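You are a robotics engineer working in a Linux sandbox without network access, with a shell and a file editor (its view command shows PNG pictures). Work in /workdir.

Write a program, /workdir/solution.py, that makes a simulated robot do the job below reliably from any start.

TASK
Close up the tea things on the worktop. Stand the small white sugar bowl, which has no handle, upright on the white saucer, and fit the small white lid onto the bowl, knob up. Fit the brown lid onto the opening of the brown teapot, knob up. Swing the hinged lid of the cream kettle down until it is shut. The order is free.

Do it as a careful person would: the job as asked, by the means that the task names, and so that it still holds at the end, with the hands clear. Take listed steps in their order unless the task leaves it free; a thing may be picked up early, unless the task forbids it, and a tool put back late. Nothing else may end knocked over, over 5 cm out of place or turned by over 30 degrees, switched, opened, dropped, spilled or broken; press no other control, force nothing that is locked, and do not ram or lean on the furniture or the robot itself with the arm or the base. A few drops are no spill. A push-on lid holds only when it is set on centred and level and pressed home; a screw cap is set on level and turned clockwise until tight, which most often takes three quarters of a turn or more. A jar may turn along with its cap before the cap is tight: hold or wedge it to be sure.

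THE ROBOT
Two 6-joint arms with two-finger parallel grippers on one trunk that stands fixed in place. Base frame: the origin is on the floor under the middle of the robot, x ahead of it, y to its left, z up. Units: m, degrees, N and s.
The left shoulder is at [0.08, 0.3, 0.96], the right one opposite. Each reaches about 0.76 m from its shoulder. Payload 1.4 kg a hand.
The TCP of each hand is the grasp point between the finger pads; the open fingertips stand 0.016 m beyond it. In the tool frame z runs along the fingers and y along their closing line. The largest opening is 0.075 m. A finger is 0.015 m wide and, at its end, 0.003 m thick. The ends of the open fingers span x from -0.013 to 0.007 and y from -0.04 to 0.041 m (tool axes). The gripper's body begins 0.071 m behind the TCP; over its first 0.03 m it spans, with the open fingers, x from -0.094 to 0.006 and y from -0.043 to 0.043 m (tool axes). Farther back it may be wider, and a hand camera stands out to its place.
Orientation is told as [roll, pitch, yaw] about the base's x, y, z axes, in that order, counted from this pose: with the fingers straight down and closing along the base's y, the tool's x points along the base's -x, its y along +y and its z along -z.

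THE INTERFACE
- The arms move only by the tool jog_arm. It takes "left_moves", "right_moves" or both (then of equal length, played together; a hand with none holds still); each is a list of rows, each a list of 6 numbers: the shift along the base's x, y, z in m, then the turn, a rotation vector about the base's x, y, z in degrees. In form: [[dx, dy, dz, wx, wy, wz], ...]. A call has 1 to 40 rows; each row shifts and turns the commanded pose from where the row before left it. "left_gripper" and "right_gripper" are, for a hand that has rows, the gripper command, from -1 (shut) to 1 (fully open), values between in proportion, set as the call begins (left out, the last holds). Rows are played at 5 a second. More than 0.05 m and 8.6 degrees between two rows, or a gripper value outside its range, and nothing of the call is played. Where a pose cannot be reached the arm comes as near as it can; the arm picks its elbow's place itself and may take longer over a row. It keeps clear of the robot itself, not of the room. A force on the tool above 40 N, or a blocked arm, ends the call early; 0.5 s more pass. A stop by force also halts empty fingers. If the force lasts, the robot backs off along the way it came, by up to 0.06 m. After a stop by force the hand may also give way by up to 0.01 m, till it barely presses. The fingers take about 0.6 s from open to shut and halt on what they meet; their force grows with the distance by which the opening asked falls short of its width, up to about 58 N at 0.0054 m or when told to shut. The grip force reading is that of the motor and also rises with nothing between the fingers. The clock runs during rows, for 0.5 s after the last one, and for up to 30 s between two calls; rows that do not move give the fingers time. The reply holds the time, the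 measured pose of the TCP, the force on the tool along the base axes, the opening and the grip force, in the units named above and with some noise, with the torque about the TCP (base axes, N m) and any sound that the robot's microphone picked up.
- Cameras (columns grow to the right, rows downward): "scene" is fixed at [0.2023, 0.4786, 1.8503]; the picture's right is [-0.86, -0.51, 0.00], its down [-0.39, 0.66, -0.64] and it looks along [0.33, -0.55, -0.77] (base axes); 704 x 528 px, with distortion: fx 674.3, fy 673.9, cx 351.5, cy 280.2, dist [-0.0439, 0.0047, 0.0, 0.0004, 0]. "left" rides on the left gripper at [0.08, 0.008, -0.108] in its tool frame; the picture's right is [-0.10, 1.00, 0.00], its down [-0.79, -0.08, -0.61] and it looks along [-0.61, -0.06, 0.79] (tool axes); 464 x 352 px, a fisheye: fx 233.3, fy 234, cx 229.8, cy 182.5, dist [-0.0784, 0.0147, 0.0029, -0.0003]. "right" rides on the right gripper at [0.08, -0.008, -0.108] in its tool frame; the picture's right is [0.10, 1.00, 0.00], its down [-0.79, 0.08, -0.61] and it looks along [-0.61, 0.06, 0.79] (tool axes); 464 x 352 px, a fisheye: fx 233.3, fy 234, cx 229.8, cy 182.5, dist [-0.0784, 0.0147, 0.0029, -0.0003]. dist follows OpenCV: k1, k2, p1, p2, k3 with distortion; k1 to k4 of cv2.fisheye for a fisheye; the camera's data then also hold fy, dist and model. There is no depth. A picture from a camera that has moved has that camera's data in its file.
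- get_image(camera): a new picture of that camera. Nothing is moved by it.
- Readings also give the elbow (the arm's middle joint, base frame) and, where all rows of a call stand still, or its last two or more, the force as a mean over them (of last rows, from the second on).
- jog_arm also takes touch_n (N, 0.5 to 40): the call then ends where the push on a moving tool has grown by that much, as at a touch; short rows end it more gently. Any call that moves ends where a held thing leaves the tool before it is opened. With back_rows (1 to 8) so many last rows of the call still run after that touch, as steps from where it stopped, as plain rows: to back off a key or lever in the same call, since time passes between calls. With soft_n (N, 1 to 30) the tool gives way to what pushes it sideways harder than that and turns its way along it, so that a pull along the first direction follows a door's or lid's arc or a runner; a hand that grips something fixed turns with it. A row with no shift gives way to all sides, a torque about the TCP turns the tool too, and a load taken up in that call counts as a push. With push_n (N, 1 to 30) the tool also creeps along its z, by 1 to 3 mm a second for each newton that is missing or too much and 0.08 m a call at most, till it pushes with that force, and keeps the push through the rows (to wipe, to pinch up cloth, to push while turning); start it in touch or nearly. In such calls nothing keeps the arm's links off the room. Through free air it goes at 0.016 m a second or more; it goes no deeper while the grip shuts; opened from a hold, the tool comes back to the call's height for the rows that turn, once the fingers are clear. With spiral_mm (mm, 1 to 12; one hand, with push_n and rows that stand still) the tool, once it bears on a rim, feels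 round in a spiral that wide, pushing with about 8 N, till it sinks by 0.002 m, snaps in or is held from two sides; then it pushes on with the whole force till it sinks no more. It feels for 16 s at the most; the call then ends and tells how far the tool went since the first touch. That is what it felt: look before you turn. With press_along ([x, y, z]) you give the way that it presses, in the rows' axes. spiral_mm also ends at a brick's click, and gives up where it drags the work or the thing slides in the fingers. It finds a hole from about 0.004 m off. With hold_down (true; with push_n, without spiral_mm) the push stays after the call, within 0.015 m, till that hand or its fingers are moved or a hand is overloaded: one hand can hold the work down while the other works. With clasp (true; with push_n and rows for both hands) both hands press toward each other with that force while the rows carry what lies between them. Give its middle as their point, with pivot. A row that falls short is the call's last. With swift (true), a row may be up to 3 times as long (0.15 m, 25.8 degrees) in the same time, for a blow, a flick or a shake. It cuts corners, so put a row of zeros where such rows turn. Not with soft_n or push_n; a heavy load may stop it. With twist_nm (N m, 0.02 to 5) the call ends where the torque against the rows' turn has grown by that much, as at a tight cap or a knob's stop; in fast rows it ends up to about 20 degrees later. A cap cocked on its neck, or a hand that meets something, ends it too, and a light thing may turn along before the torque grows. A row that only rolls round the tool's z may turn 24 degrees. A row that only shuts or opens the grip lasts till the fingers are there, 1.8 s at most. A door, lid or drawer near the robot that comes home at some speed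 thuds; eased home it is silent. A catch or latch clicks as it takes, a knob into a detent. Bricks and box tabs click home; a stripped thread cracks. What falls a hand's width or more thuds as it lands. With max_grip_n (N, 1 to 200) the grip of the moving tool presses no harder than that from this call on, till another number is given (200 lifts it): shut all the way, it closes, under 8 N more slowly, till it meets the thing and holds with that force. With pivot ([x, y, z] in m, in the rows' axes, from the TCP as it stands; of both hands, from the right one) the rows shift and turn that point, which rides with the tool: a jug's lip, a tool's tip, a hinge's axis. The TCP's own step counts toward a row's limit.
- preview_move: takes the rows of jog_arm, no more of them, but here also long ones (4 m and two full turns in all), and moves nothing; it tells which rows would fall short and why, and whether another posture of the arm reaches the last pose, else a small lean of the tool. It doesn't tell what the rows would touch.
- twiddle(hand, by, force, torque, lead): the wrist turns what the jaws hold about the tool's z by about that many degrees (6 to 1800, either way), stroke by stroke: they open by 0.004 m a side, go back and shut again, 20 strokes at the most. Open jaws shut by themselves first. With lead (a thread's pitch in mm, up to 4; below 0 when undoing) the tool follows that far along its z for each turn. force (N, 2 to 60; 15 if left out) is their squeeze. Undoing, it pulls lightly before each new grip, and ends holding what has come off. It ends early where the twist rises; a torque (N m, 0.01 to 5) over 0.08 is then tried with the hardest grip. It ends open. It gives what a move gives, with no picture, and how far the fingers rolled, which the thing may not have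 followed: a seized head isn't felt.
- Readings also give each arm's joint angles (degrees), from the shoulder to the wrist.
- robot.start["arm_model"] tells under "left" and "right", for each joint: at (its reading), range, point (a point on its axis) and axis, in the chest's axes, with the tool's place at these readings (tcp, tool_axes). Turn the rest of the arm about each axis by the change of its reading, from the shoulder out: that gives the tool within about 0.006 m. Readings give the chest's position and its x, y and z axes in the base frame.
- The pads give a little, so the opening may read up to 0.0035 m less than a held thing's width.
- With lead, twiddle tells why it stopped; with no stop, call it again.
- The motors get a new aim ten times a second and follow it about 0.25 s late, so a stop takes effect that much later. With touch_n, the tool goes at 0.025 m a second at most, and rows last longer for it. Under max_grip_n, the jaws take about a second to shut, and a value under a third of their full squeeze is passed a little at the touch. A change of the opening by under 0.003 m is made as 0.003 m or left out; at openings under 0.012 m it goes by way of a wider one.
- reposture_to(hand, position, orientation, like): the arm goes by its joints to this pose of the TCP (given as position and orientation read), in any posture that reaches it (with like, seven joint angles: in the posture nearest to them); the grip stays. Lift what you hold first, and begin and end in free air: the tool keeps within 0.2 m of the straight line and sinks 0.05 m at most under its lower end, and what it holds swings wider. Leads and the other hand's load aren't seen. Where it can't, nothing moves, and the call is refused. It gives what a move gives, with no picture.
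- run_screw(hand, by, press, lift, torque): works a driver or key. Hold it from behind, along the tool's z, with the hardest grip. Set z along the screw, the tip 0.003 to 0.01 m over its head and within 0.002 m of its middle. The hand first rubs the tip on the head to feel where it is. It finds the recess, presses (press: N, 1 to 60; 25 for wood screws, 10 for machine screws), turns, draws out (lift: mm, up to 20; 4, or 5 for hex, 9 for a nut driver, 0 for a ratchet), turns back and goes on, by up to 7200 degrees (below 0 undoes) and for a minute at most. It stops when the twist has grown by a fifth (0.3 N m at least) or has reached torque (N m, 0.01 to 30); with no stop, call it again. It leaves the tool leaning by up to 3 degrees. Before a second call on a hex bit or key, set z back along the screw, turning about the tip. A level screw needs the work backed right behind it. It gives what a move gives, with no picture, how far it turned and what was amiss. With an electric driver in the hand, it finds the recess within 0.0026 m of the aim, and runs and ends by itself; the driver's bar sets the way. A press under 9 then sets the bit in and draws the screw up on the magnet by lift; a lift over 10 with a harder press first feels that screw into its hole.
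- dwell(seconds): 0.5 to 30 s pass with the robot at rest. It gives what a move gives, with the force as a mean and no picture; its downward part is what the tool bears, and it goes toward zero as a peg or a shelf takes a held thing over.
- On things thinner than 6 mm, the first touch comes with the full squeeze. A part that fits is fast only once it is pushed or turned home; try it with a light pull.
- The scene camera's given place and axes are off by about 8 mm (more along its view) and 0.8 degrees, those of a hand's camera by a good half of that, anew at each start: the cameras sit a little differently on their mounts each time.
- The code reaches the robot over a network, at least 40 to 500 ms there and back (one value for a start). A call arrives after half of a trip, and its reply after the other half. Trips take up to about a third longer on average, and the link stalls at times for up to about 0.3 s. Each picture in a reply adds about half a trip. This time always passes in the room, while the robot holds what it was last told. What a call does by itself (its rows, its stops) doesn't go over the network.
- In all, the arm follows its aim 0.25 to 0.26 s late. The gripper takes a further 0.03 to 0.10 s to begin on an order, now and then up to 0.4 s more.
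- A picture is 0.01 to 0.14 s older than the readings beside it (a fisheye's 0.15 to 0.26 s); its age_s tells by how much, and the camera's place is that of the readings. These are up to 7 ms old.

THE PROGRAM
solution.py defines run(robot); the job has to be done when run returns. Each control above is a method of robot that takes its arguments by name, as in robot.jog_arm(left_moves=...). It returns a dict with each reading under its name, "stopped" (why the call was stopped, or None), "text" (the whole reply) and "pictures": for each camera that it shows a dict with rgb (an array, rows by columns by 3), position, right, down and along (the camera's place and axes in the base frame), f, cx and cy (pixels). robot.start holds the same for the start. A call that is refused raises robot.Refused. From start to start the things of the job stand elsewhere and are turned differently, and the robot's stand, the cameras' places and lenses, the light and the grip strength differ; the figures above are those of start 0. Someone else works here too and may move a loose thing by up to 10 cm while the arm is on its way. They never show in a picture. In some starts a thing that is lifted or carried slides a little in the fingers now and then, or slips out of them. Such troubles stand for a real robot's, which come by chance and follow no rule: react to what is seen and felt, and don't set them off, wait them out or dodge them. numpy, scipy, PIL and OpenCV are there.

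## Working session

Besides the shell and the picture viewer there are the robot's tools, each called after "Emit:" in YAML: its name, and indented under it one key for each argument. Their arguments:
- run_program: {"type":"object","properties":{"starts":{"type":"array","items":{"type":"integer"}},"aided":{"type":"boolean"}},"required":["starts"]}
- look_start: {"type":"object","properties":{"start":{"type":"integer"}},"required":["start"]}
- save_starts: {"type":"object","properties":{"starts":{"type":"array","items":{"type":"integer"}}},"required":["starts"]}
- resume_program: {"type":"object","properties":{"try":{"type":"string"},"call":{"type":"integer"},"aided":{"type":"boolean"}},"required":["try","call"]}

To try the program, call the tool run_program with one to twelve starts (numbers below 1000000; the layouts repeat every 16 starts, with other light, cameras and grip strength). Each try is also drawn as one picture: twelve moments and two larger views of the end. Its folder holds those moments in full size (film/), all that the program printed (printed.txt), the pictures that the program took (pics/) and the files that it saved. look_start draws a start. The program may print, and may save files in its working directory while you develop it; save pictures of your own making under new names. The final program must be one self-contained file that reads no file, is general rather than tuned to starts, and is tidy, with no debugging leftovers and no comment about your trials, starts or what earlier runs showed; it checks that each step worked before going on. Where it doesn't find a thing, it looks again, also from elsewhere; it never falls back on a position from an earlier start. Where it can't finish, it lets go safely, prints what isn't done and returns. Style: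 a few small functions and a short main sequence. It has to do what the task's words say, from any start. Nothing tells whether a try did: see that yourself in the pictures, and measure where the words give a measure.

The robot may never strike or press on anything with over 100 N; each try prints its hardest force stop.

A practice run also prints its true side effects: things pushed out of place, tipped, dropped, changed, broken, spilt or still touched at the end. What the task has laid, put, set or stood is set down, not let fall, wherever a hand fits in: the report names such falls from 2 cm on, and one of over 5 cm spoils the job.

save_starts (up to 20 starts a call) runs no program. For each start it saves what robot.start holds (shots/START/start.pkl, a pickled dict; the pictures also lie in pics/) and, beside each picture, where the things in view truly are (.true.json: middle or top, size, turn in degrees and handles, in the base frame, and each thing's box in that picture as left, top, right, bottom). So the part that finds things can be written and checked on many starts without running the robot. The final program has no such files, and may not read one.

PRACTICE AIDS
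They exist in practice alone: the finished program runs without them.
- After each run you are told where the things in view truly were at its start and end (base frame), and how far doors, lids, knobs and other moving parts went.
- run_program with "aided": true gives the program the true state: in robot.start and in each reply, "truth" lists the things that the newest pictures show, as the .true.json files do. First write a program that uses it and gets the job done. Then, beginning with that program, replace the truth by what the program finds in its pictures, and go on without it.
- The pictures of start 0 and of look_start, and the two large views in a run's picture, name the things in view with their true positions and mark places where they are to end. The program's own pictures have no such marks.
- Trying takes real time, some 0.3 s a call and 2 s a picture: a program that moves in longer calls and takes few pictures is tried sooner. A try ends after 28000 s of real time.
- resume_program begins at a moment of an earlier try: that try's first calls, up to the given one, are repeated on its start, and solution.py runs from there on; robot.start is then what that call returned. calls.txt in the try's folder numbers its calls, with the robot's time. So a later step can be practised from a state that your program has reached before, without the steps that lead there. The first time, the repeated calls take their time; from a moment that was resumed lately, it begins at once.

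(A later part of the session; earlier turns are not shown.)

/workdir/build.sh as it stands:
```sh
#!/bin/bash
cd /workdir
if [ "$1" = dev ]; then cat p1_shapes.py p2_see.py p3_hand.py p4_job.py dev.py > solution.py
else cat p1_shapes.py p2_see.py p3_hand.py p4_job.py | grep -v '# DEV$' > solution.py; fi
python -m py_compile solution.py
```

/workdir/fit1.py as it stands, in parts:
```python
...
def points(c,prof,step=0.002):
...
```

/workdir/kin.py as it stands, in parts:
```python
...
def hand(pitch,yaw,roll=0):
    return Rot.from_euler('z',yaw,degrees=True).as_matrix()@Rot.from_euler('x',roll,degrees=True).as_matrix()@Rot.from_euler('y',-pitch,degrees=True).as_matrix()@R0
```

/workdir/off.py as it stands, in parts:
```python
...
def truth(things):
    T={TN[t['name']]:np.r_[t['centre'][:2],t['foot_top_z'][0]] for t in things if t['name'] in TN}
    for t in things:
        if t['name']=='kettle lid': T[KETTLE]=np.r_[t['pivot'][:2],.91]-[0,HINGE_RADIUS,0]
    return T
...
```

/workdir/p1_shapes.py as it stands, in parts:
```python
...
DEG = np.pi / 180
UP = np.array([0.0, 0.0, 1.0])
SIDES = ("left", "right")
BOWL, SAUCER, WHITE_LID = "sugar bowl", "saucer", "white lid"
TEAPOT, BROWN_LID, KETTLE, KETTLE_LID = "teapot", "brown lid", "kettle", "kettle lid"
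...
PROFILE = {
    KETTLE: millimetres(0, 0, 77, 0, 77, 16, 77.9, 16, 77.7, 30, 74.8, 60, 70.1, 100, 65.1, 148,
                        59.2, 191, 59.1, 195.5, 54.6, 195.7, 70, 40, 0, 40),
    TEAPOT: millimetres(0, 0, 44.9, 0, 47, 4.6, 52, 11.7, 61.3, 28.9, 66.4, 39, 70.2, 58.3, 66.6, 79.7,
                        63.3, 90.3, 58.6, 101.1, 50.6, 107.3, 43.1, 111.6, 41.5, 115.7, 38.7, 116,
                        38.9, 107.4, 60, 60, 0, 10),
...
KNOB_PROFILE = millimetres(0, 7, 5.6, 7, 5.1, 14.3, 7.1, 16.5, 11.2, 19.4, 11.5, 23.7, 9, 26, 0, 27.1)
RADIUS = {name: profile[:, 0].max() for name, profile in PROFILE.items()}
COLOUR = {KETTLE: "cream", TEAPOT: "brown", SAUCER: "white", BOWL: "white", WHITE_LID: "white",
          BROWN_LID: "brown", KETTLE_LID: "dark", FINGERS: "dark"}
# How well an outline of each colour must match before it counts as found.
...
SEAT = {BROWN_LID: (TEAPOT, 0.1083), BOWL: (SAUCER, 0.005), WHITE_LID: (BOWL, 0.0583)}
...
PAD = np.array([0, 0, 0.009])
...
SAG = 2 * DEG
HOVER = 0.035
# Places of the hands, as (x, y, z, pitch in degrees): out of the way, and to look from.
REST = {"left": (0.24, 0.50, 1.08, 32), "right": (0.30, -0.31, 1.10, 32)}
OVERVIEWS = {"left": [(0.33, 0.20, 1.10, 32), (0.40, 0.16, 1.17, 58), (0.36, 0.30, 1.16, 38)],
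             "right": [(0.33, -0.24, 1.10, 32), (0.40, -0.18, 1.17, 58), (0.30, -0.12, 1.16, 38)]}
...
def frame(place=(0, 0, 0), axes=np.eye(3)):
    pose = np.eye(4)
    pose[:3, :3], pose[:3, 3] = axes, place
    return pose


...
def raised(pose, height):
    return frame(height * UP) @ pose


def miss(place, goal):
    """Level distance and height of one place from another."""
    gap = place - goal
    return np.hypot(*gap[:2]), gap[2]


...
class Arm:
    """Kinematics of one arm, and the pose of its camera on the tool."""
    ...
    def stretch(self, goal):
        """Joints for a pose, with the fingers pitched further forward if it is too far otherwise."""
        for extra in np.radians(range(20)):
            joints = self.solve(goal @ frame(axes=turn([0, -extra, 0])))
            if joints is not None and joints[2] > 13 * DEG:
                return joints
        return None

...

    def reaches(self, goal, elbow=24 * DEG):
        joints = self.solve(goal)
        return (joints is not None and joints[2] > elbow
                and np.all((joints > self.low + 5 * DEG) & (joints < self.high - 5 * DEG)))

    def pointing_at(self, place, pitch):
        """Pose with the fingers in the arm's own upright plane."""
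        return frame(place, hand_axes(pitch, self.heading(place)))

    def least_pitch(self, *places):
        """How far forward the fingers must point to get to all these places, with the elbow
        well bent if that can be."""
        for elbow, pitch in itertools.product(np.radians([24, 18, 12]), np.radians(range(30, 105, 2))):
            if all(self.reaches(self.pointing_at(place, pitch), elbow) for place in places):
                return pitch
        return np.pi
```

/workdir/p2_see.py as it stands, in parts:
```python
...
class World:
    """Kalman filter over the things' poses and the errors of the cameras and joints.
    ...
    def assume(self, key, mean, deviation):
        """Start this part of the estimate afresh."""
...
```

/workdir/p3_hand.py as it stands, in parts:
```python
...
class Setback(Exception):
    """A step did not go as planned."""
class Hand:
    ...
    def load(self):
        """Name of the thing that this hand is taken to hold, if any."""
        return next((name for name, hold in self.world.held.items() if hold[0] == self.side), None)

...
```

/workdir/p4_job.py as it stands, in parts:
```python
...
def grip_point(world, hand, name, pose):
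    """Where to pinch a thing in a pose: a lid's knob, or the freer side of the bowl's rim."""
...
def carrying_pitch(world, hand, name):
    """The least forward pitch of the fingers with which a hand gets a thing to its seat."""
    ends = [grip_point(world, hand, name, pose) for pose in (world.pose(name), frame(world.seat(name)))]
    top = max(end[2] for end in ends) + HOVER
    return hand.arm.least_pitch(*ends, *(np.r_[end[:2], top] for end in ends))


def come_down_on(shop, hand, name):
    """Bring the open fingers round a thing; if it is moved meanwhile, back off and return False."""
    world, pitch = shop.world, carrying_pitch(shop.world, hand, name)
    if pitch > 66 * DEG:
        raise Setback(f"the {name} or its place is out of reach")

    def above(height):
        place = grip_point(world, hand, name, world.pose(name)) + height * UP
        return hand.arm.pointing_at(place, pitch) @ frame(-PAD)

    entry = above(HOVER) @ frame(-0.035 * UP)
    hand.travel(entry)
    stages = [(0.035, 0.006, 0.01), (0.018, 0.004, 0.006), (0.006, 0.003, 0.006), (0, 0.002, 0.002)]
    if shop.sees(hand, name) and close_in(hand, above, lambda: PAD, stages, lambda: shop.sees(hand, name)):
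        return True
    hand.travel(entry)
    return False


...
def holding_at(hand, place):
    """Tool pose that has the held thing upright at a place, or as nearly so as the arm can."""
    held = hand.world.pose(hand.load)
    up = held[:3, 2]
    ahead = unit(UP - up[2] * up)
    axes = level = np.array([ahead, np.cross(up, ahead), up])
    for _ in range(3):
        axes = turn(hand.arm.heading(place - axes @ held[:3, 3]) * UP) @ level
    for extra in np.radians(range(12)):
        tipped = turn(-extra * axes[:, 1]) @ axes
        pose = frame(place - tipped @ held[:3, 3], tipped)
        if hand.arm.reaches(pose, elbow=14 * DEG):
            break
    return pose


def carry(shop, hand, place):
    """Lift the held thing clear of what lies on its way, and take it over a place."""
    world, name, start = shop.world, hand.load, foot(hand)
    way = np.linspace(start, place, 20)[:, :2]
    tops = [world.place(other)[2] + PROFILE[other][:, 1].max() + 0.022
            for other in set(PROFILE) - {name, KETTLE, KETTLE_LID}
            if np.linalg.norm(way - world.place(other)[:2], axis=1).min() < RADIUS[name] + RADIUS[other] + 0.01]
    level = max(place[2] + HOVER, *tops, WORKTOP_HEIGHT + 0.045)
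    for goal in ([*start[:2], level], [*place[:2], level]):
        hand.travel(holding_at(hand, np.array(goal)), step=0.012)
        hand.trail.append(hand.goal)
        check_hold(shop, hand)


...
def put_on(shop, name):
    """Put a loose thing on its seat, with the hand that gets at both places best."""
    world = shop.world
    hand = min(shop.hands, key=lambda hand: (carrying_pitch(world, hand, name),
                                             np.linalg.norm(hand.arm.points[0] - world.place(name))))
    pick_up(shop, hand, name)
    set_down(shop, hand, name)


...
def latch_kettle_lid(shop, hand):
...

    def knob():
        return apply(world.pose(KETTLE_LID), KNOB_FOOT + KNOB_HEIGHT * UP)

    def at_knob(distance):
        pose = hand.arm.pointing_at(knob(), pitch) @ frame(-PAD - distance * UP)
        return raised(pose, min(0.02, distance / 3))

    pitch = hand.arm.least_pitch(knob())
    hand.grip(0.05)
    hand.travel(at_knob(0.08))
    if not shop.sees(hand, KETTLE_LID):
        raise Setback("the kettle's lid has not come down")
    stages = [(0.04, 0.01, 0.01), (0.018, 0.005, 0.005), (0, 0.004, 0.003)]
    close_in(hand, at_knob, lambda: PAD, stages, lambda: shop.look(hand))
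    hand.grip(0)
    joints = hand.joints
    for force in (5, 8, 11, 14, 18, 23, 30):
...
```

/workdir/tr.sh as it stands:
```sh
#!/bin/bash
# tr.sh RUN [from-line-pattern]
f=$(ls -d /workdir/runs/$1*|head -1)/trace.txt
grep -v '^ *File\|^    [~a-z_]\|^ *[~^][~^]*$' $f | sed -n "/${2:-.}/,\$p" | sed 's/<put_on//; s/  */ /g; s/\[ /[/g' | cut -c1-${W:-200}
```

```bash
cd /workdir && sed -n 128,138p runs/024_start9/calls.txt; cp solution.py sol_dev_backup.py; cat > solution.py <<'E'
import numpy as np
def run(robot):
    f=open('trace.txt','w'); np.set_printoptions(precision=1,suppress=True,linewidth=200)
    def poll(n):
        out=[]
        for _ in range(n):
            r=robot.get_image(camera='right'); p=r['pictures']['right']
            t=[t for t in r['truth'] if t['name']=='teapot lid'][0]
            out.append(f"{p['position'][2]*1000:.0f}/{np.degrees(np.arcsin(p['along'][2])):.1f}/T{t['centre'][2]*1000:.0f}")
        return ' '.join(out)
    print(poll(1),file=f)
    for dx,dz,still in ((0,8,3),(0,8,3),(0,-8,3),(0,-8,3),(4,8,0),(-4,0,0),(4,0,3),(0,8,3),(-8,0,3),(0,-8,3)):
        r=robot.jog_arm(right_moves=[[dx/3000,0,dz/3000,0,0,0]]*3+[[0]*6]*still)
        print(dx,dz,still,'t',r['time_s'],np.array(r['right_position'])*1000,np.array(r['right_joint angles'])[[1,3,4]],poll(7),r['stopped'],[l for l in r['text'].split('\n') if not l.startswith(('left_','right_','chest','time_s'))],file=f,flush=True)
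E
python - <<'E'
import pickle,numpy as np
M=pickle.load(open('/workdir/runs/024_start9/moves.pkl','rb')); np.set_printoptions(precision=1,suppress=True,linewidth=200)
for m in M:
    if m['held']==['brown lid']: print(m['who'][:22].ljust(22),np.degrees(m['q'])[1:4],'cmd',np.degrees(m['cmd'])[1:4],'cmd-q',np.degrees(m['cmd']-m['q'])[1:4],'lag',np.degrees(m['lag'])[1:4])
E
```

```text
128 231.4 s jog_arm
129 231.5 s get_image
130 240.5 s jog_arm
131 241.7 s jog_arm
132 241.8 s get_image
133 242.2 s get_image
134 245.2 s jog_arm
135 245.3 s get_image
136 248.2 s jog_arm
137 248.3 s get_image
138 249.5 s jog_arm
travel<carry           [-11.7 100.6  44.9] cmd [-11.7  99.6  45. ] cmd-q [ 0.  -1.   0.1] lag [-0.3 -0.8 -0.5]
travel<carry           [50.4 19.5 65.3] cmd [50.6 16.8 65.5] cmd-q [ 0.2 -2.7  0.2] lag [-0.1 -0.7 -0.5]
nudge<lower_onto_seat  [50.  15.8 65. ] cmd [46.7 23.4 60.4] cmd-q [-3.3  7.6 -4.6] lag [-0.5 -1.  -0.6]
travel<set_down        [51.6 14.6 68.3] cmd [48.2 18.8 65. ] cmd-q [-3.4  4.2 -3.3] lag [-0.7  0.2 -0.7]
travel<carry           [50.7 15.7 67.5] cmd [48.1 19.7 64.4] cmd-q [-2.6  4.  -3.1] lag [-0.8  0.2 -1.2]
travel<carry           [48.8 19.8 65.4] cmd [46.9 22.  63.2] cmd-q [-1.9  2.2 -2.2] lag [-0.8  0.2 -1.2]
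nudge<lower_onto_seat  [48.  19.2 64.2] cmd [48.6 19.1 63.3] cmd-q [ 0.6 -0.1 -0.9] lag [-1.1  0.3 -1.2]
nudge<lower_onto_seat  [47.2 24.1 61.6] cmd [50.2 18.4 63.8] cmd-q [ 3.  -5.7  2.2] lag [-0.1  0.7 -1.4]
nudge<lower_onto_seat  [44.2 31.8 56.8] cmd [45.3 30.8 56.5] cmd-q [ 1.1 -1.  -0.3] lag [ 0.4 -0.3 -0.8]
nudge<lower_onto_seat  [43.7 34.1 55.5] cmd [45.4 31.5 56.5] cmd-q [ 1.7 -2.6  1. ] lag [ 0.9 -0.7 -0.5]
nudge<lower_onto_seat  [40.3 44.2 48.4] cmd [41.5 43.  49. ] cmd-q [ 1.2 -1.2  0.6] lag [ 1.2 -1.4  0.1]
```

Emit:
resume_program:
  try: "runs/024_start9"
  call: 133
  aided: true

```text
start 9: the program ran to its end; ended at 265 s after 81 calls; force stops 0; side effects: teapot lid is still touched; picture: runs/025_start9/film.png
truly, at the start (base frame, m): sugar bowl middle [0.557, 0.001, 0.942], turned -88.0 degrees; saucer middle [0.402, -0.112, 0.919], turned -11.0 degrees; sugar bowl lid middle [0.43, 0.02, 0.928], turned 90.0 degrees; teapot lid middle [0.413, -0.332, 0.93], turned 119.0 degrees; teapot middle [0.633, -0.236, 0.969], turned 109.0 degrees; kettle lid middle [0.699, 0.053, 1.166], turned to 81.8 degrees (shut 0.0, open 82.0); top pantry counter drawer middle [0.575, -0.169, 0.778], slid to 0.0 (shut 0.0, open 0.475); mug middle [0.85, -0.232, 0.957], turned 90.0 degrees; kettle middle [0.7, 0.031, 1.008], turned 90.0 degrees; sponge middle [0.478, 0.14, 0.926]; second pantry counter drawer middle [0.575, -0.169, 0.634], slid to 0.0 (shut 0.0, open 0.475)
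truly, at the end (base frame, m): sugar bowl middle [0.557, 0.001, 0.942], turned -88.0 degrees; saucer middle [0.402, -0.112, 0.919], turned -11.0 degrees; sugar bowl lid middle [0.43, 0.02, 0.928], turned 90.0 degrees; teapot lid middle [0.623, -0.233, 1.056], turned 131.0 degrees; teapot middle [0.633, -0.236, 0.969], turned 109.0 degrees; kettle lid middle [0.697, 0.004, 1.109], turned to -0.0 degrees (shut 0.0, open 82.0); mug middle [0.85, -0.232, 0.957], turned 90.0 degrees; kettle middle [0.697, 0.032, 1.008], turned 90.0 degrees; top pantry counter drawer middle [0.575, -0.169, 0.778], slid to 0.0 (shut 0.0, open 0.475); kettle switch middle [0.794, 0.055, 0.932], turned to 0.0 degrees (shut 0.0, open 14.0); sponge middle [0.478, 0.14, 0.926]; second pantry counter drawer middle [0.575, -0.169, 0.634], slid to 0.0 (shut 0.0, open 0.475)
truly, parts that move: kettle lid turns from 0 (shut) to 82 (open) degrees: 81.8 at the start, -0 to 81.8 on the way, -0 at the end; top pantry counter drawer slides from 0 (shut) to 475 (open) mm: 0 at the start, 0 to 0 on the way, 0 at the end; second pantry counter drawer slides from 0 (shut) to 475 (open) mm: 0 at the start, 0 to 0 on the way, 0 at the end; kettle switch turns from 0 (shut) to 14 (open) degrees: 0 at the start, 0 to 0 on the way, 0 at the end
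```

```bash
cd /workdir && ./build.sh dev; cat $(ls -d runs/025*)/trace.txt | cut -c1-260
```

```text
1089/-7.7/T1054
0 8 3 t 243.2 [ 627.  -233.4 1067.7] [50.3 19.5 65.3] 1089/-7.7/T1054 1089/-7.7/T1054 1089/-7.7/T1054 1089/-7.7/T1054 1089/-7.7/T1054 1089/-7.7/T1054 1089/-7.7/T1054 None ["right hand out of reach, approached as far as the arm can: row 1 (row 1: the arm can't 
0 8 3 t 244.9 [ 626.8 -233.5 1067.3] [49.9 20.6 64.8] 1088/-7.7/T1053 1088/-7.7/T1053 1088/-7.7/T1053 1088/-7.7/T1053 1088/-7.7/T1053 1088/-7.7/T1053 1088/-7.7/T1053 None ["right hand out of reach, approached as far as the arm can: row 2 (row 2: the arm can't 
0 -8 3 t 247.5 [ 624.4 -233.8 1072.3] [43.4 32.5 57.7] 1090/-6.0/T1060 1091/-5.6/T1064 1091/-5.5/T1064 1091/-5.5/T1064 1091/-5.5/T1064 1091/-5.5/T1064 1091/-5.5/T1064 None ["right joints allow a turn about the tool's z of: [120.0, -120.0]", 'stops so far: 1']
0 -8 3 t 250.0 [ 624.1 -233.8 1061.8] [41.8 37.7 54.5] 1080/-6.5/T1051 1080/-6.5/T1051 1080/-6.5/T1051 1080/-6.5/T1051 1080/-6.5/T1051 1080/-6.5/T1051 1080/-6.5/T1051 None ["right joints allow a turn about the tool's z of: [120.0, -120.0]", 'stops so far: 1']
4 8 0 t 252.0 [ 628.  -233.4 1073.4] [45.9 27.6 59.9] 1092/-5.5/T1068 1093/-5.4/T1066 1091/-5.7/T1063 1091/-5.8/T1063 1091/-5.8/T1063 1091/-5.8/T1063 1091/-5.8/T1063 None ["right joints allow a turn about the tool's z of: [120.0, -120.0]", 'stops so far: 1']
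-4 0 0 t 253.9 [ 626.3 -233.5 1063.1] [44.7 31.9 58. ] 1083/-7.1/T1051 1083/-7.1/T1051 1083/-7.1/T1051 1083/-7.1/T1051 1083/-7.1/T1051 1083/-7.1/T1051 1083/-7.1/T1051 None ["right joints allow a turn about the tool's z of: [120.0, -120.0]", 'stops so far: 1']
4 0 3 t 256.5 [ 628.5 -233.7 1069.6] [47.6 25.  61.6] 1088/-6.7/T1057 1088/-6.7/T1057 1088/-6.7/T1057 1088/-6.7/T1057 1088/-6.7/T1057 1088/-6.7/T1057 1088/-6.7/T1057 None ["right joints allow a turn about the tool's z of: [120.0, -120.0]", 'stops so far: 1']
0 8 3 t 258.9 [ 627.4 -233.8 1081. ] [50.  17.8 65.4] 1098/-5.7/T1072 1098/-5.7/T1072 1098/-5.7/T1072 1098/-5.7/T1072 1098/-5.7/T1072 1098/-5.7/T1072 1098/-5.7/T1072 None ["right joints allow a turn about the tool's z of: [0.0, 0.0]", 'stops so far: 1']
-8 0 3 t 261.5 [ 620.9 -233.8 1077.2] [43.9 30.2 59.8] 1096/-6.2/T1066 1096/-6.2/T1066 1096/-6.2/T1066 1096/-6.2/T1066 1096/-6.2/T1066 1096/-6.2/T1066 1096/-6.2/T1066 None ["right joints allow a turn about the tool's z of: [120.0, -120.0]", 'stops so far: 1']
0 -8 3 t 264.0 [ 620.5 -233.8 1067.2] [42.  35.8 56.6] 1086/-6.8/T1056 1086/-6.8/T1056 1086/-6.8/T1056 1086/-6.8/T1056 1086/-6.8/T1056 1086/-6.8/T1056 1086/-6.8/T1056 None ["right joints allow a turn about the tool's z of: [120.0, -120.0]", 'stops so far: 1']
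```

```bash
cd /workdir; cat > t33.py <<'E'
import pickle,glob,numpy as np,sys
for r in sorted(sum([glob.glob(f'runs/{p}*/moves.pkl') for p in sys.argv[1:]],[])):
    M=pickle.load(open(r,'rb')); d={}
    for m in M:
        k=m['who'].split('<')[-1][:6]+(m['held'][0][0] if m['held'] else ''); q=np.degrees(m['q']); 
        if q[2]<d.get(k,(30,))[0]: d[k]=(round(q[2]),round(180-q[1]-q[2]-q[3]))
    print(r.split('/')[1],' '.join(f'{k}:{a}/{b}' for k,(a,b) in d.items()))
E
python t33.py 021 022 023 024
```

```text
021_start0 tip_ke:30/70 carrys:26/40
021_start1 tip_ke:29/73 carrys:29/32
021_start5 carrys:29/38
022_start2 tip_ke:25/61 pick_u:19/29 carrys:24/34 carryw:28/30
022_start3 tip_ke:27/74 carryb:25/46 set_dob:23/44 pick_u:27/32 carrys:26/32 carryw:26/34
022_start4 tip_ke:29/73
022_start6 tip_ke:27/75 carryb:30/54 set_dob:20/51
022_start7 tip_ke:26/73 carryb:24/45 pick_u:27/30 carrys:19/31
022_start8 tip_ke:27/76 carryb:17/53 set_dob:25/53
023_start10 tip_ke:24/61 latch_:29/78 carryb:28/57 carrys:21/34
023_start11 tip_ke:23/83
023_start4 tip_ke:26/53 latch_:28/78 carrys:26/36
023_start8 tip_ke:24/77 carryb:27/53 carrys:28/35
023_start9 tip_ke:28/68 carryb:20/46 set_dob:19/47 carryw:24/30
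024_start12 tip_ke:25/54 carryb:22/50 come_d:29/32 carrys:23/32 lower_s:26/28 let_go:23/27 carryw:24/33 set_dow:22/32
024_start13 tip_ke:26/63 carryb:25/52 lower_b:25/50 carrys:19/34
024_start14 tip_ke:26/75 carryb:26/56 lower_b:26/55 carrys:24/34
024_start15 tip_ke:30/71 latch_:19/75 carrys:28/30 carryw:23/28
024_start6 tip_ke:26/55 come_d:26/32 carrys:21/33 carryw:22/32
024_start9 tip_ke:25/68 carryb:16/46 lower_b:16/49 set_dob:15/46 come_d:29/29 carrys:20/29
```

```bash
cd /workdir && cat > t34.py <<'E'
exec(open('off.py').read())
for n in range(16):
    st=pickle.load(open(f'shots/{n}/start.pkl','rb')); arms={k:Arm(st,k) for k in SIDES}
    th=[t for f in glob.glob(f'shots/{n}/**/*.true.json',recursive=True) for t in (lambda j:j['things'] if isinstance(j,dict) else j)(json.load(open(f)))]
    T=truth(th)
    def lp(arm,place,el):
        return next((p for p in range(30,120,2) if arm.reaches(arm.pointing_at(place,p*DEG),el*DEG)),999)
    knob=T[KETTLE]+[0,-.012,.2216]; hov=T[TEAPOT]+[0,0,.1083+.0356+.035]
    print(n,'kettle',[lp(arms['left'],knob,e) for e in (18,24,28,32,36)],'teapot',[lp(arms['right'],hov,e) for e in (18,24,28,32,36)],'brown',T[BROWN_LID][:2])
E
python t34.py
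```

```text
0 kettle [94, 96, 96, 98, 100] teapot [50, 50, 52, 52, 52] brown [ 0.44 -0.23]
1 kettle [80, 80, 80, 82, 82] teapot [50, 50, 50, 50, 52] brown [ 0.44 -0.31]
2 kettle [80, 80, 80, 82, 82] teapot [58, 60, 60, 60, 60] brown [ 0.39 -0.25]
3 kettle [80, 80, 80, 82, 82] teapot [46, 46, 48, 48, 48] brown [ 0.39 -0.29]
4 kettle [80, 80, 80, 82, 82] teapot [60, 60, 60, 62, 62] brown [ 0.45 -0.37]
5 kettle [94, 94, 96, 96, 98] teapot [54, 54, 54, 56, 56] brown [ 0.43 -0.47]
6 kettle [80, 80, 80, 82, 82] teapot [54, 54, 54, 56, 56] brown [ 0.41 -0.22]
7 kettle [80, 80, 80, 82, 82] teapot [44, 44, 44, 44, 46] brown [ 0.42 -0.22]
8 kettle [80, 80, 80, 82, 82] teapot [54, 54, 54, 56, 56] brown [ 0.4  -0.25]
9 kettle [86, 86, 86, 88, 88] teapot [50, 50, 50, 52, 52] brown [ 0.41 -0.33]
10 kettle [80, 80, 80, 82, 82] teapot [56, 56, 58, 58, 58] brown [ 0.37 -0.23]
11 kettle [94, 96, 96, 98, 100] teapot [52, 52, 52, 54, 54] brown [ 0.42 -0.26]
12 kettle [80, 80, 80, 82, 82] teapot [54, 54, 54, 54, 56] brown [ 0.37 -0.29]
13 kettle [80, 80, 80, 82, 82] teapot [54, 54, 54, 56, 56] brown [ 0.39 -0.24]
14 kettle [94, 94, 96, 96, 98] teapot [56, 56, 56, 58, 58] brown [ 0.37 -0.44]
15 kettle [80, 80, 80, 82, 82] teapot [56, 56, 56, 56, 58] brown [ 0.37 -0.29]
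```

```bash
cd /workdir && python - <<'E'
s=open('p1_shapes.py').read()
s=s.replace("joints[2] > 13 * DEG","joints[2] > 23 * DEG")
s=s.replace("def reaches(self, goal, elbow=24 * DEG):","def reaches(self, goal, elbow):")
s=s.replace("np.radians([24, 18, 12])","np.radians([32, 24])")
open('p1_shapes.py','w').write(s)
s=open('p4_job.py').read()
s=s.replace("pitch = hand.arm.least_pitch(knob())\n","pitch = hand.arm.least_pitch(knob()) - 2 * DEG\n")
s=s.replace("elbow=14 * DEG","elbow=30 * DEG")
s=s.replace('''    if pitch > 66 * DEG:
        raise Setback(f"the {name} or its place is out of reach")
''','''    if pitch > FLATTEST + 10 * DEG:
        raise Setback(f"the {name} or its place is out of reach")
''')
s=s.replace("return hand.arm.pointing_at(place, pitch) @ frame(-PAD)\n\n    entry","return hand.arm.pointing_at(place, min(pitch, FLATTEST)) @ frame(-PAD)\n\n    entry")
open('p4_job.py','w').write(s)
s=open('p1_shapes.py').read()
s=s.replace("HOVER = 0.035\n","HOVER = 0.035\n# With the fingers pitched further forward, the hand's camera would touch the worktop.\nFLATTEST = 62 * DEG\n")
open('p1_shapes.py','w').write(s)
E
./build.sh dev; W=200 ./tr.sh 024_start14 "TRUE-MOVED white" | grep -v ' view<' | grep -A3 -B6 'SETBACK'; W=200 ./tr.sh 024_start9 | grep -v ' view<' | grep -A8 -B4 'SETBACK' | cut -c1-170
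```

```text
#410 t507 r nudge<come_down_on p [370 -20 951] o [3 -30 35] w44.9 
 look64 r sau+51,55>62 whi+88,82 ket+58,93 miss [0.2 0.8 1.1] c0.5 
#412 t509 r grip<pick_up p [369 -20 949] o [3 -30 35] w18.2 
 look65 r sau+50,72>75 whi+90,85 ket+59,93 miss [-0.2 0.8 -0.2] c1.0 
 held white lid to seat [-38.3 178.3 -63.5] tilt [-0.1 -0.1] TRUE [-35 179 -63] 0 inhand [-0.6 0.8 -0.1] [0. -0.2]
#421 t517 r travel<carry p [370 -19 1007] o [3 -30 35] w0.0 stopped in row 8 (right hand): the held thing left the tool; the commanded pose is now the measured one stopped in row 8 (right hand): the h
!! SETBACK stopped in row 8 (right hand): the held thing left the tool; the commanded pose is now the measured one travel<carry
#422 t518 r grip<withdraw p [370 -20 1007] o [3 -30 35] w30.0 
#423 t524 r travel<withdraw p [300 -311 1100] o [3 -32 -10] w30.0 
#424 t525 r grip<withdraw p [299 -311 1099] o [3 -32 -10] w74.9 
--
#480 t585 r nudge<come_down_on p [370 -24 950] o [3 -30 35] w44.9 
 look74 r sau+51,69>65 sug-20,0>0 whi+84,84 ket+59,92 miss [-0.3 -0.5 0.2] c1.2 
#489 t592 r grip<pick_up p [370 -24 950] o [3 -30 34] w18.5 
 look75 r sau+51,70>68 sug-20,0>0 whi+90,78 ket+60,93 miss [-0.4 -0.4 0.2] c1.1 
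 held white lid to seat [-37.7 174.8 -63.1] tilt [0.4 0.8] TRUE [-34 176 -63] 0 inhand [-0.5 0.4 0.2] [-0.3 0.8]
#498 t600 r travel<carry p [371 -23 1003] o [3 -30 34] w0.0 stopped in row 7 (right hand): the held thing left the tool; the commanded pose is now the measured one stopped in row 7 (right hand): the h
!! SETBACK stopped in row 7 (right hand): the held thing left the tool; the commanded pose is now the measured one travel<carry
#499 t601 r grip<withdraw p [370 -23 1003] o [3 -30 34] w30.0 
#500 t607 r travel<withdraw p [300 -312 1101] o [3 -32 -10] w30.0 
#501 t608 r grip<withdraw p [299 -311 1100] o [3 -32 -10] w74.2 
#243 t371 l grip<pick_up p [528 -30 980] o [-1 -41 -36] w6.3 
 look47 l sau+80,82 sug+57,70>77 whi+33,50>52 tea+61,96 ket+30,66>66 miss [-1.7 -0.3 0. ] c0.8 
 held sugar bowl to seat [150.2 122.8 -2.5] tilt [-2.5 -5. ] TRUE [152 116 -3] 6 inhand [-2.2 -1.7 -0.9] [5.5 0.5]
#252 t380 l travel<carry p [534 -29 1042] o [-8 -44 -27] w0.0 stopped in row 9 (left hand): the held thing left the tool; the commanded pose is now the measured one stopp
!! SETBACK stopped in row 9 (left hand): the held thing left the tool; the commanded pose is now the measured one travel<carry
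#253 t381 l grip<withdraw p [534 -29 1035] o [-8 -43 -27] w29.9 
#254 t390 l travel<withdraw p [252 496 1082] o [-2 -35 45] w29.9 
#255 t392 l grip<withdraw p [253 497 1084] o [-2 -35 45] w74.6 
 TRUE-MOVED sugar bowl [0.554, 0.004, 0.945] -> [0.534, -0.025, 0.942] tilt 0
 look48 s sau+95,96 whi+83,97 tea+59,68>70 bro+43,76 ket+67,79 kl+68,78 
#257 t397 l travel<survey p [331 188 1104] o [-2 -34 -23] w74.6 
 look49 l sau+91,94 whi+87,83 tea+46,77 ket+58,79 kl+85,85 miss [-2.8 4.5 1.4] c1.1 
#266 t407 l travel<survey p [256 493 1082] o [-2 -34 44] w74.6 
--
#325 t469 r grip<pick_up p [529 -60 966] o [1 -29 26] w6.5 
 look62 r sau+42,44>51 sug+66,83 whi+91,95 tea+32,72>79 bro-13,0 ket-19,0>0 miss [-1.5 -0.5 -0.8] c0.5 
 held sugar bowl to seat [144.7 26. -2.7] tilt [-1.3 6.8] TRUE [144 25 -2] 7 inhand [-2.7 0.7 -1.3] [-6.6 2.1]
#327 t472 r travel<carry p [536 -61 1014] o [8 -31 13] w0.0 stopped in row 9 (right hand): the held thing left the tool; the commanded pose is now the measured one stoppe
!! SETBACK stopped in row 9 (right hand): the held thing left the tool; the commanded pose is now the measured one travel<carry
#328 t474 r grip<withdraw p [536 -62 1017] o [8 -31 13] w29.9 
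#329 t480 r travel<withdraw p [290 -316 1097] o [0 -29 -5] w29.9 
#330 t482 r grip<withdraw p [288 -317 1097] o [1 -29 -5] w75.0 
 TRUE-MOVED sugar bowl [0.546, -0.087, 0.946] -> [0.538, -0.043, 0.942] tilt 0
 look63 s sau+95,95 whi+84,97 tea+59,67>70 bro+42,76 ket+68,78 kl+68,79 
#332 t487 l travel<survey p [330 186 1103] o [-2 -34 -23] w74.6 
 look64 l sau+96,96 whi+87,90 tea+41,68>68 ket+60,83 kl+82,83 miss [-2.9 2.4 0.1] c0.8 
#341 t497 l travel<survey p [258 494 1082] o [-2 -34 44] w74.6 
```

```bash
cd /workdir && for r in runs/02[1-4]*; do grep -B3 TRUE-MOVED $r/trace.txt | grep -v look | awk -v r=$(basename $r) '/^#/{w=$4} /TRUE-MOVED/{print r, w, $0}' | sed 's/  */ /g;s/TRUE-MOVED //' | grep -v 'withdraw\|let_go' | cut -c1-140; done; cat > t35.py <<'E'
exec(open('off.py').read()); exec(open('p3_hand.py').read()); exec(open('p4_job.py').read())
from types import SimpleNamespace as NS
rng=np.random.default_rng(0); res={}
for n in range(16):
    st=pickle.load(open(f'shots/{n}/start.pkl','rb')); arms={k:Arm(st,k) for k in SIDES}
    th=[t for f in glob.glob(f'shots/{n}/**/*.true.json',recursive=True) for t in (lambda j:j['things'] if isinstance(j,dict) else j)(json.load(open(f)))]
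    T=truth(th); hands=[NS(arm=arms[s],side=s) for s in SIDES]
    for name in SEAT:
      for k in range(9):
        W=World(arms); P={m:p.copy() for m,p in T.items()}
        if name==WHITE_LID: P[BOWL]=P[SAUCER]+.005*UP
        a=k*np.pi/4; P[name]=P[name]+(k>0)*.08*np.array([np.cos(a),np.sin(a),0])
        if P[name][0]<(.42 if n in(0,11) else .37)-.005 or any(miss(P[name],P[m])[0]<RADIUS[name]+RADIUS[m]+.005 for m in P if m!=name): continue
        for m in P: W.assume(m,[*P[m],0,0],.001); W.known.add(m)
        hand=min(hands,key=lambda h:(carrying_pitch(W,h,name),np.linalg.norm(h.arm.points[0]-P[name]))); pitch=carrying_pitch(W,hand,name)
        pose=hand.arm.pointing_at(grip_point(W,hand,name,W.pose(name)),min(pitch,FLATTEST))@frame(-PAD); cam=(pose@hand.arm.mount)[:3,3]
        gap,who=min((max(miss(cam,P[m])[0]-RADIUS[m],cam[2]-P[m][2]-PROFILE[m][:,1].max()),m) for m in P if m!=name)
        res.setdefault(name,[]).append((round(gap*1000),who,n,k,hand.side,round(pitch/DEG),round(cam[0]*1000),round(cam[2]*1000-910)))
for name,r in res.items(): print(name,len(r),sorted(r)[:7]); print('  max pitch',sorted(x[5] for x in r)[-8:], 'low cam over table',sorted((x[7],x[6],x[2]) for x in r if x[6]>(360 if x[2] in (0,11) else 310))[:4])
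E
OMP_NUM_THREADS=1 python t35.py
```

```text
022_start4 travel<carry teapot [0.687, -0.235, 0.97] -> [0.619, -0.265, 0.976] tilt 63
022_start4 travel<carry teapot [0.62, -0.267, 0.976] -> [0.683, -0.279, 0.982] tilt 34
023_start4 travel<come_down_on white lid [0.365, 0.173, 0.928] -> [0.376, 0.145, 0.928] tilt 0
023_start8 travel<come_down_on white lid [0.449, 0.04, 0.928] -> [0.373, 0.046, 0.928] tilt 0
023_start9 nudge<come_down_on white lid [0.43, 0.02, 0.928] -> [0.491, -0.008, 0.928] tilt 0
024_start14 nudge<come_down_on white lid [0.43, -0.03, 0.928] -> [0.373, -0.016, 0.928] tilt 0
024_start9 travel<come_down_on sugar bowl [0.534, -0.025, 0.942] -> [0.549, -0.084, 0.942] tilt 0
brown lid 94 [(99, 'saucer', 0, 1, 'right', 52, 364, 44), (106, 'saucer', 4, 1, 'right', 62, 365, 21), (110, 'saucer', 4, 2, 'right', 62, 309, 21), (115, 'saucer', 1, 1, 'right', 50, 361, 50), (119, 'saucer', 2, 1, 'right', 60, 315, 26), (120, 'saucer', 8, 8, 'right', 56, 338, 35), (122, 'saucer', 1, 2, 'right', 50, 307, 50)]
  max pitch [62, 62, 62, 62, 62, 62, 62, 62] low cam over table [(21, 315, 4), (21, 365, 4), (21, 369, 4), (21, 389, 4)]
sugar bowl 82 [(52, 'white lid', 0, 0, 'left', 42, 465, 88), (52, 'white lid', 11, 0, 'left', 42, 465, 88), (53, 'white lid', 14, 2, 'right', 42, 407, 89), (56, 'white lid', 1, 6, 'left', 40, 422, 92), (56, 'white lid', 6, 6, 'left', 40, 422, 93), (56, 'white lid', 9, 0, 'left', 40, 429, 93), (57, 'white lid', 15, 6, 'left', 40, 422, 93)]
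  max pitch [42, 42, 44, 46, 46, 46, 48, 48] low cam over table [(73, 467, 11), (73, 530, 11), (78, 478, 14), (79, 464, 0)]
white lid 86 [(9, 'sugar bowl', 8, 7, 'right', 36, 396, 80), (22, 'sugar bowl', 8, 0, 'right', 32, 355, 89), (23, 'sugar bowl', 5, 7, 'right', 30, 377, 94), (23, 'sugar bowl', 9, 7, 'right', 30, 383, 94), (23, 'sugar bowl', 14, 7, 'right', 30, 376, 93), (31, 'sugar bowl', 9, 0, 'right', 30, 340, 94), (36, 'sugar bowl', 5, 8, 'right', 34, 402, 85)]
  max pitch [38, 38, 38, 40, 40, 40, 40, 40] low cam over table [(69, 318, 4), (74, 369, 11), (74, 412, 0), (79, 317, 9)]
```

```bash
cd /workdir && ls runs/024_start14/film | head -20; python - <<'E'
import cv2,glob,numpy as np
fs=sorted(glob.glob('/workdir/runs/024_start14/film/*'))
ims=[cv2.imread(f) for f in fs]; print([i.shape for i in ims])
E
```

```text
00_0s.png
01_26s.png
02_76s.png
03_106s.png
04_167s.png
05_203s.png
06_281s.png
07_344s.png
08_460s.png
09_555s.png
10_711s.png
11_763s.png
[(400, 640, 3), (400, 640, 3), (400, 640, 3), (400, 640, 3), (400, 640, 3), (400, 640, 3), (400, 640, 3), (400, 640, 3), (400, 640, 3), (400, 640, 3), (400, 640, 3), (400, 640, 3)]
```

View /workdir/runs/024_start14/film.png

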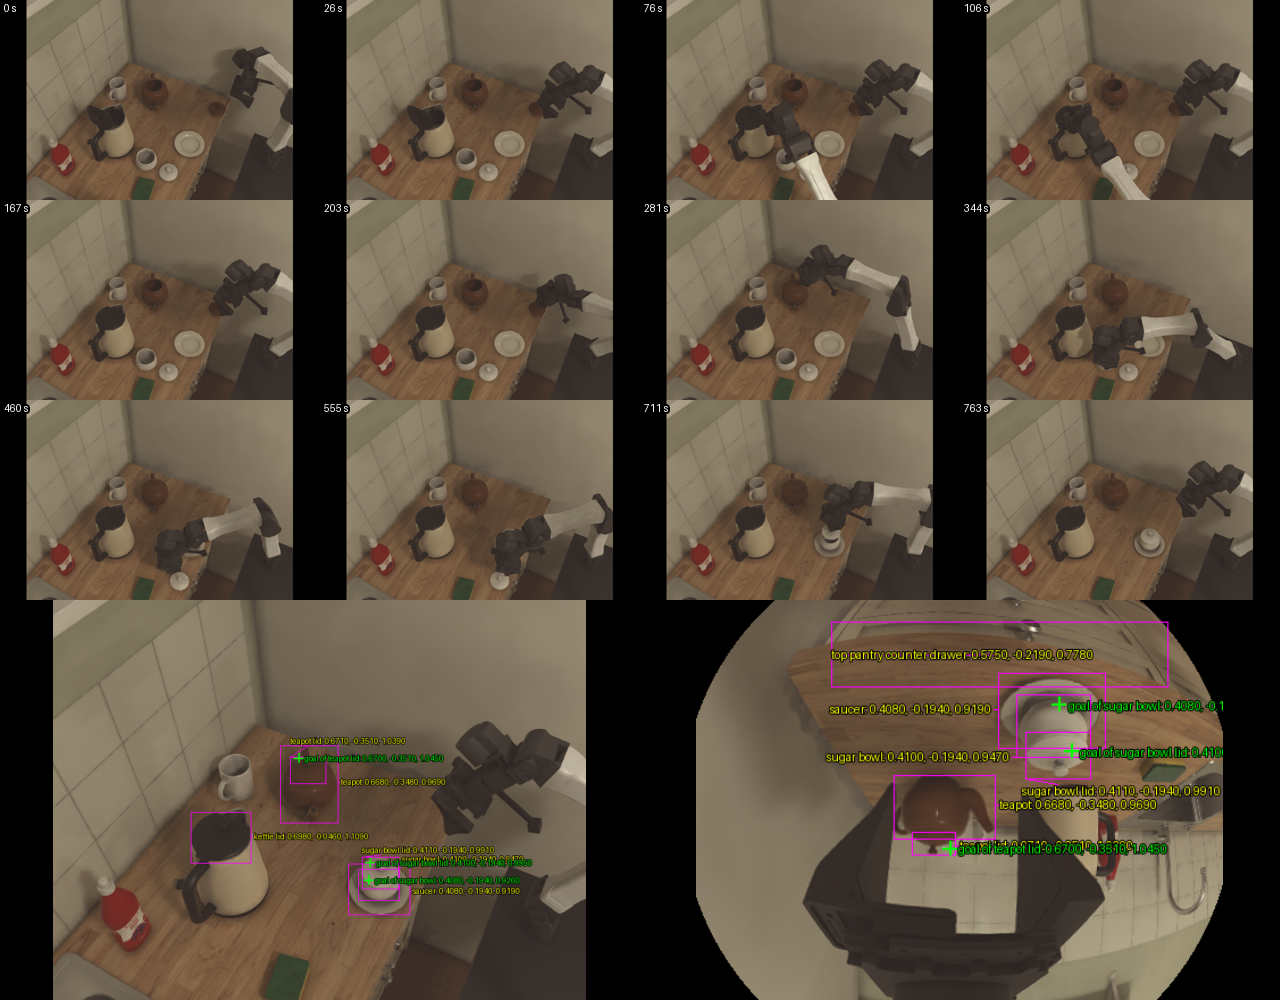

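```bash
cd /workdir && python - <<'E'
s=open('p1_shapes.py').read()
s=s.replace("FLATTEST = 62 * DEG","FLATTEST = 58 * DEG")
s=s.replace("RADIUS = {name: profile[:, 0].max() for name, profile in PROFILE.items()}\n","RADIUS = {name: profile[:, 0].max() for name, profile in PROFILE.items()}\nHEIGHT = {name: profile[:, 1].max() for name, profile in PROFILE.items()}\n")
open('p1_shapes.py','w').write(s)
s=open('p4_job.py').read()
s=s.replace("PROFILE[other][:, 1].max()","HEIGHT[other]")
old=s[s.index("def come_down_on"):s.index("    entry = above(HOVER)")]
s=s.replace(old,'''def gripping(world, hand, name, pitch):
    """Tool pose that has the pads at a thing's grip point."""
    place = grip_point(world, hand, name, world.pose(name))
    return hand.arm.pointing_at(place, min(pitch, FLATTEST)) @ frame(-PAD)


def awkwardness(world, hand, name):
    """Ranks the hands for a thing: by reach, by room for the camera, by pitch and by distance."""
    pitch = carrying_pitch(world, hand, name)
    camera = (gripping(world, hand, name, pitch) @ hand.arm.mount)[:3, 3]
    cramped = any(np.less(miss(camera, world.place(other)) , [RADIUS[other] + 0.03, HEIGHT[other] + 0.03]).all()
                  for other in world.known - {name, KETTLE_LID})
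    return pitch > FLATTEST, cramped, pitch, np.linalg.norm(hand.arm.points[0] - world.place(name))


def come_down_on(shop, hand, name):
    """Bring the open fingers round a thing; if it is moved meanwhile, back off and return False."""
    world, pitch = shop.world, carrying_pitch(shop.world, hand, name)
    if pitch > FLATTEST + 14 * DEG:
        raise Setback(f"the {name} or its place is out of reach")

    def above(height):
        return raised(gripping(world, hand, name, pitch), height)

'''.replace(") , [","), ["))
s=s.replace('''    world = shop.world
    hand = min(shop.hands, key=lambda hand: (carrying_pitch(world, hand, name),
                                             np.linalg.norm(hand.arm.points[0] - world.place(name))))
''','''    hand = min(shop.hands, key=lambda hand: awkwardness(shop.world, hand, name))
''')
open('p4_job.py','w').write(s)
s=open('t35.py').read()
s=s.replace("key=lambda h:(carrying_pitch(W,h,name),np.linalg.norm(h.arm.points[0]-P[name])))","key=lambda h:awkwardness(W,h,name))")
open('t35.py','w').write(s)
E
OMP_NUM_THREADS=1 python t35.py | cut -c1-260; ./build.sh dev
```

```text
brown lid 94 [(99, 'saucer', 0, 1, 'right', 52, 364, 44), (106, 'saucer', 4, 1, 'right', 62, 365, 31), (110, 'saucer', 4, 2, 'right', 62, 309, 31), (115, 'saucer', 1, 1, 'right', 50, 361, 50), (119, 'saucer', 2, 1, 'right', 60, 315, 31), (120, 'saucer', 8, 8, 
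  max pitch [62, 62, 62, 62, 62, 62, 62, 62] low cam over table [(30, 314, 14), (31, 315, 2), (31, 315, 4), (31, 333, 2)]
sugar bowl 82 [(52, 'white lid', 0, 0, 'left', 42, 465, 88), (52, 'white lid', 11, 0, 'left', 42, 465, 88), (53, 'white lid', 14, 2, 'right', 42, 407, 89), (56, 'white lid', 1, 6, 'left', 40, 422, 92), (56, 'white lid', 6, 6, 'left', 40, 422, 93), (56, 'white 
  max pitch [42, 42, 44, 46, 46, 46, 48, 48] low cam over table [(73, 467, 11), (73, 530, 11), (78, 478, 14), (79, 464, 0)]
white lid 86 [(31, 'sugar bowl', 9, 0, 'right', 30, 340, 94), (36, 'sugar bowl', 5, 8, 'right', 34, 402, 85), (46, 'sugar bowl', 1, 7, 'right', 32, 333, 89), (46, 'sugar bowl', 14, 8, 'right', 34, 401, 84), (59, 'sugar bowl', 5, 0, 'right', 30, 332, 94), (60, 
  max pitch [38, 40, 40, 40, 40, 40, 48, 50] low cam over table [(45, 388, 14), (50, 389, 5), (69, 318, 4), (74, 369, 11)]
```

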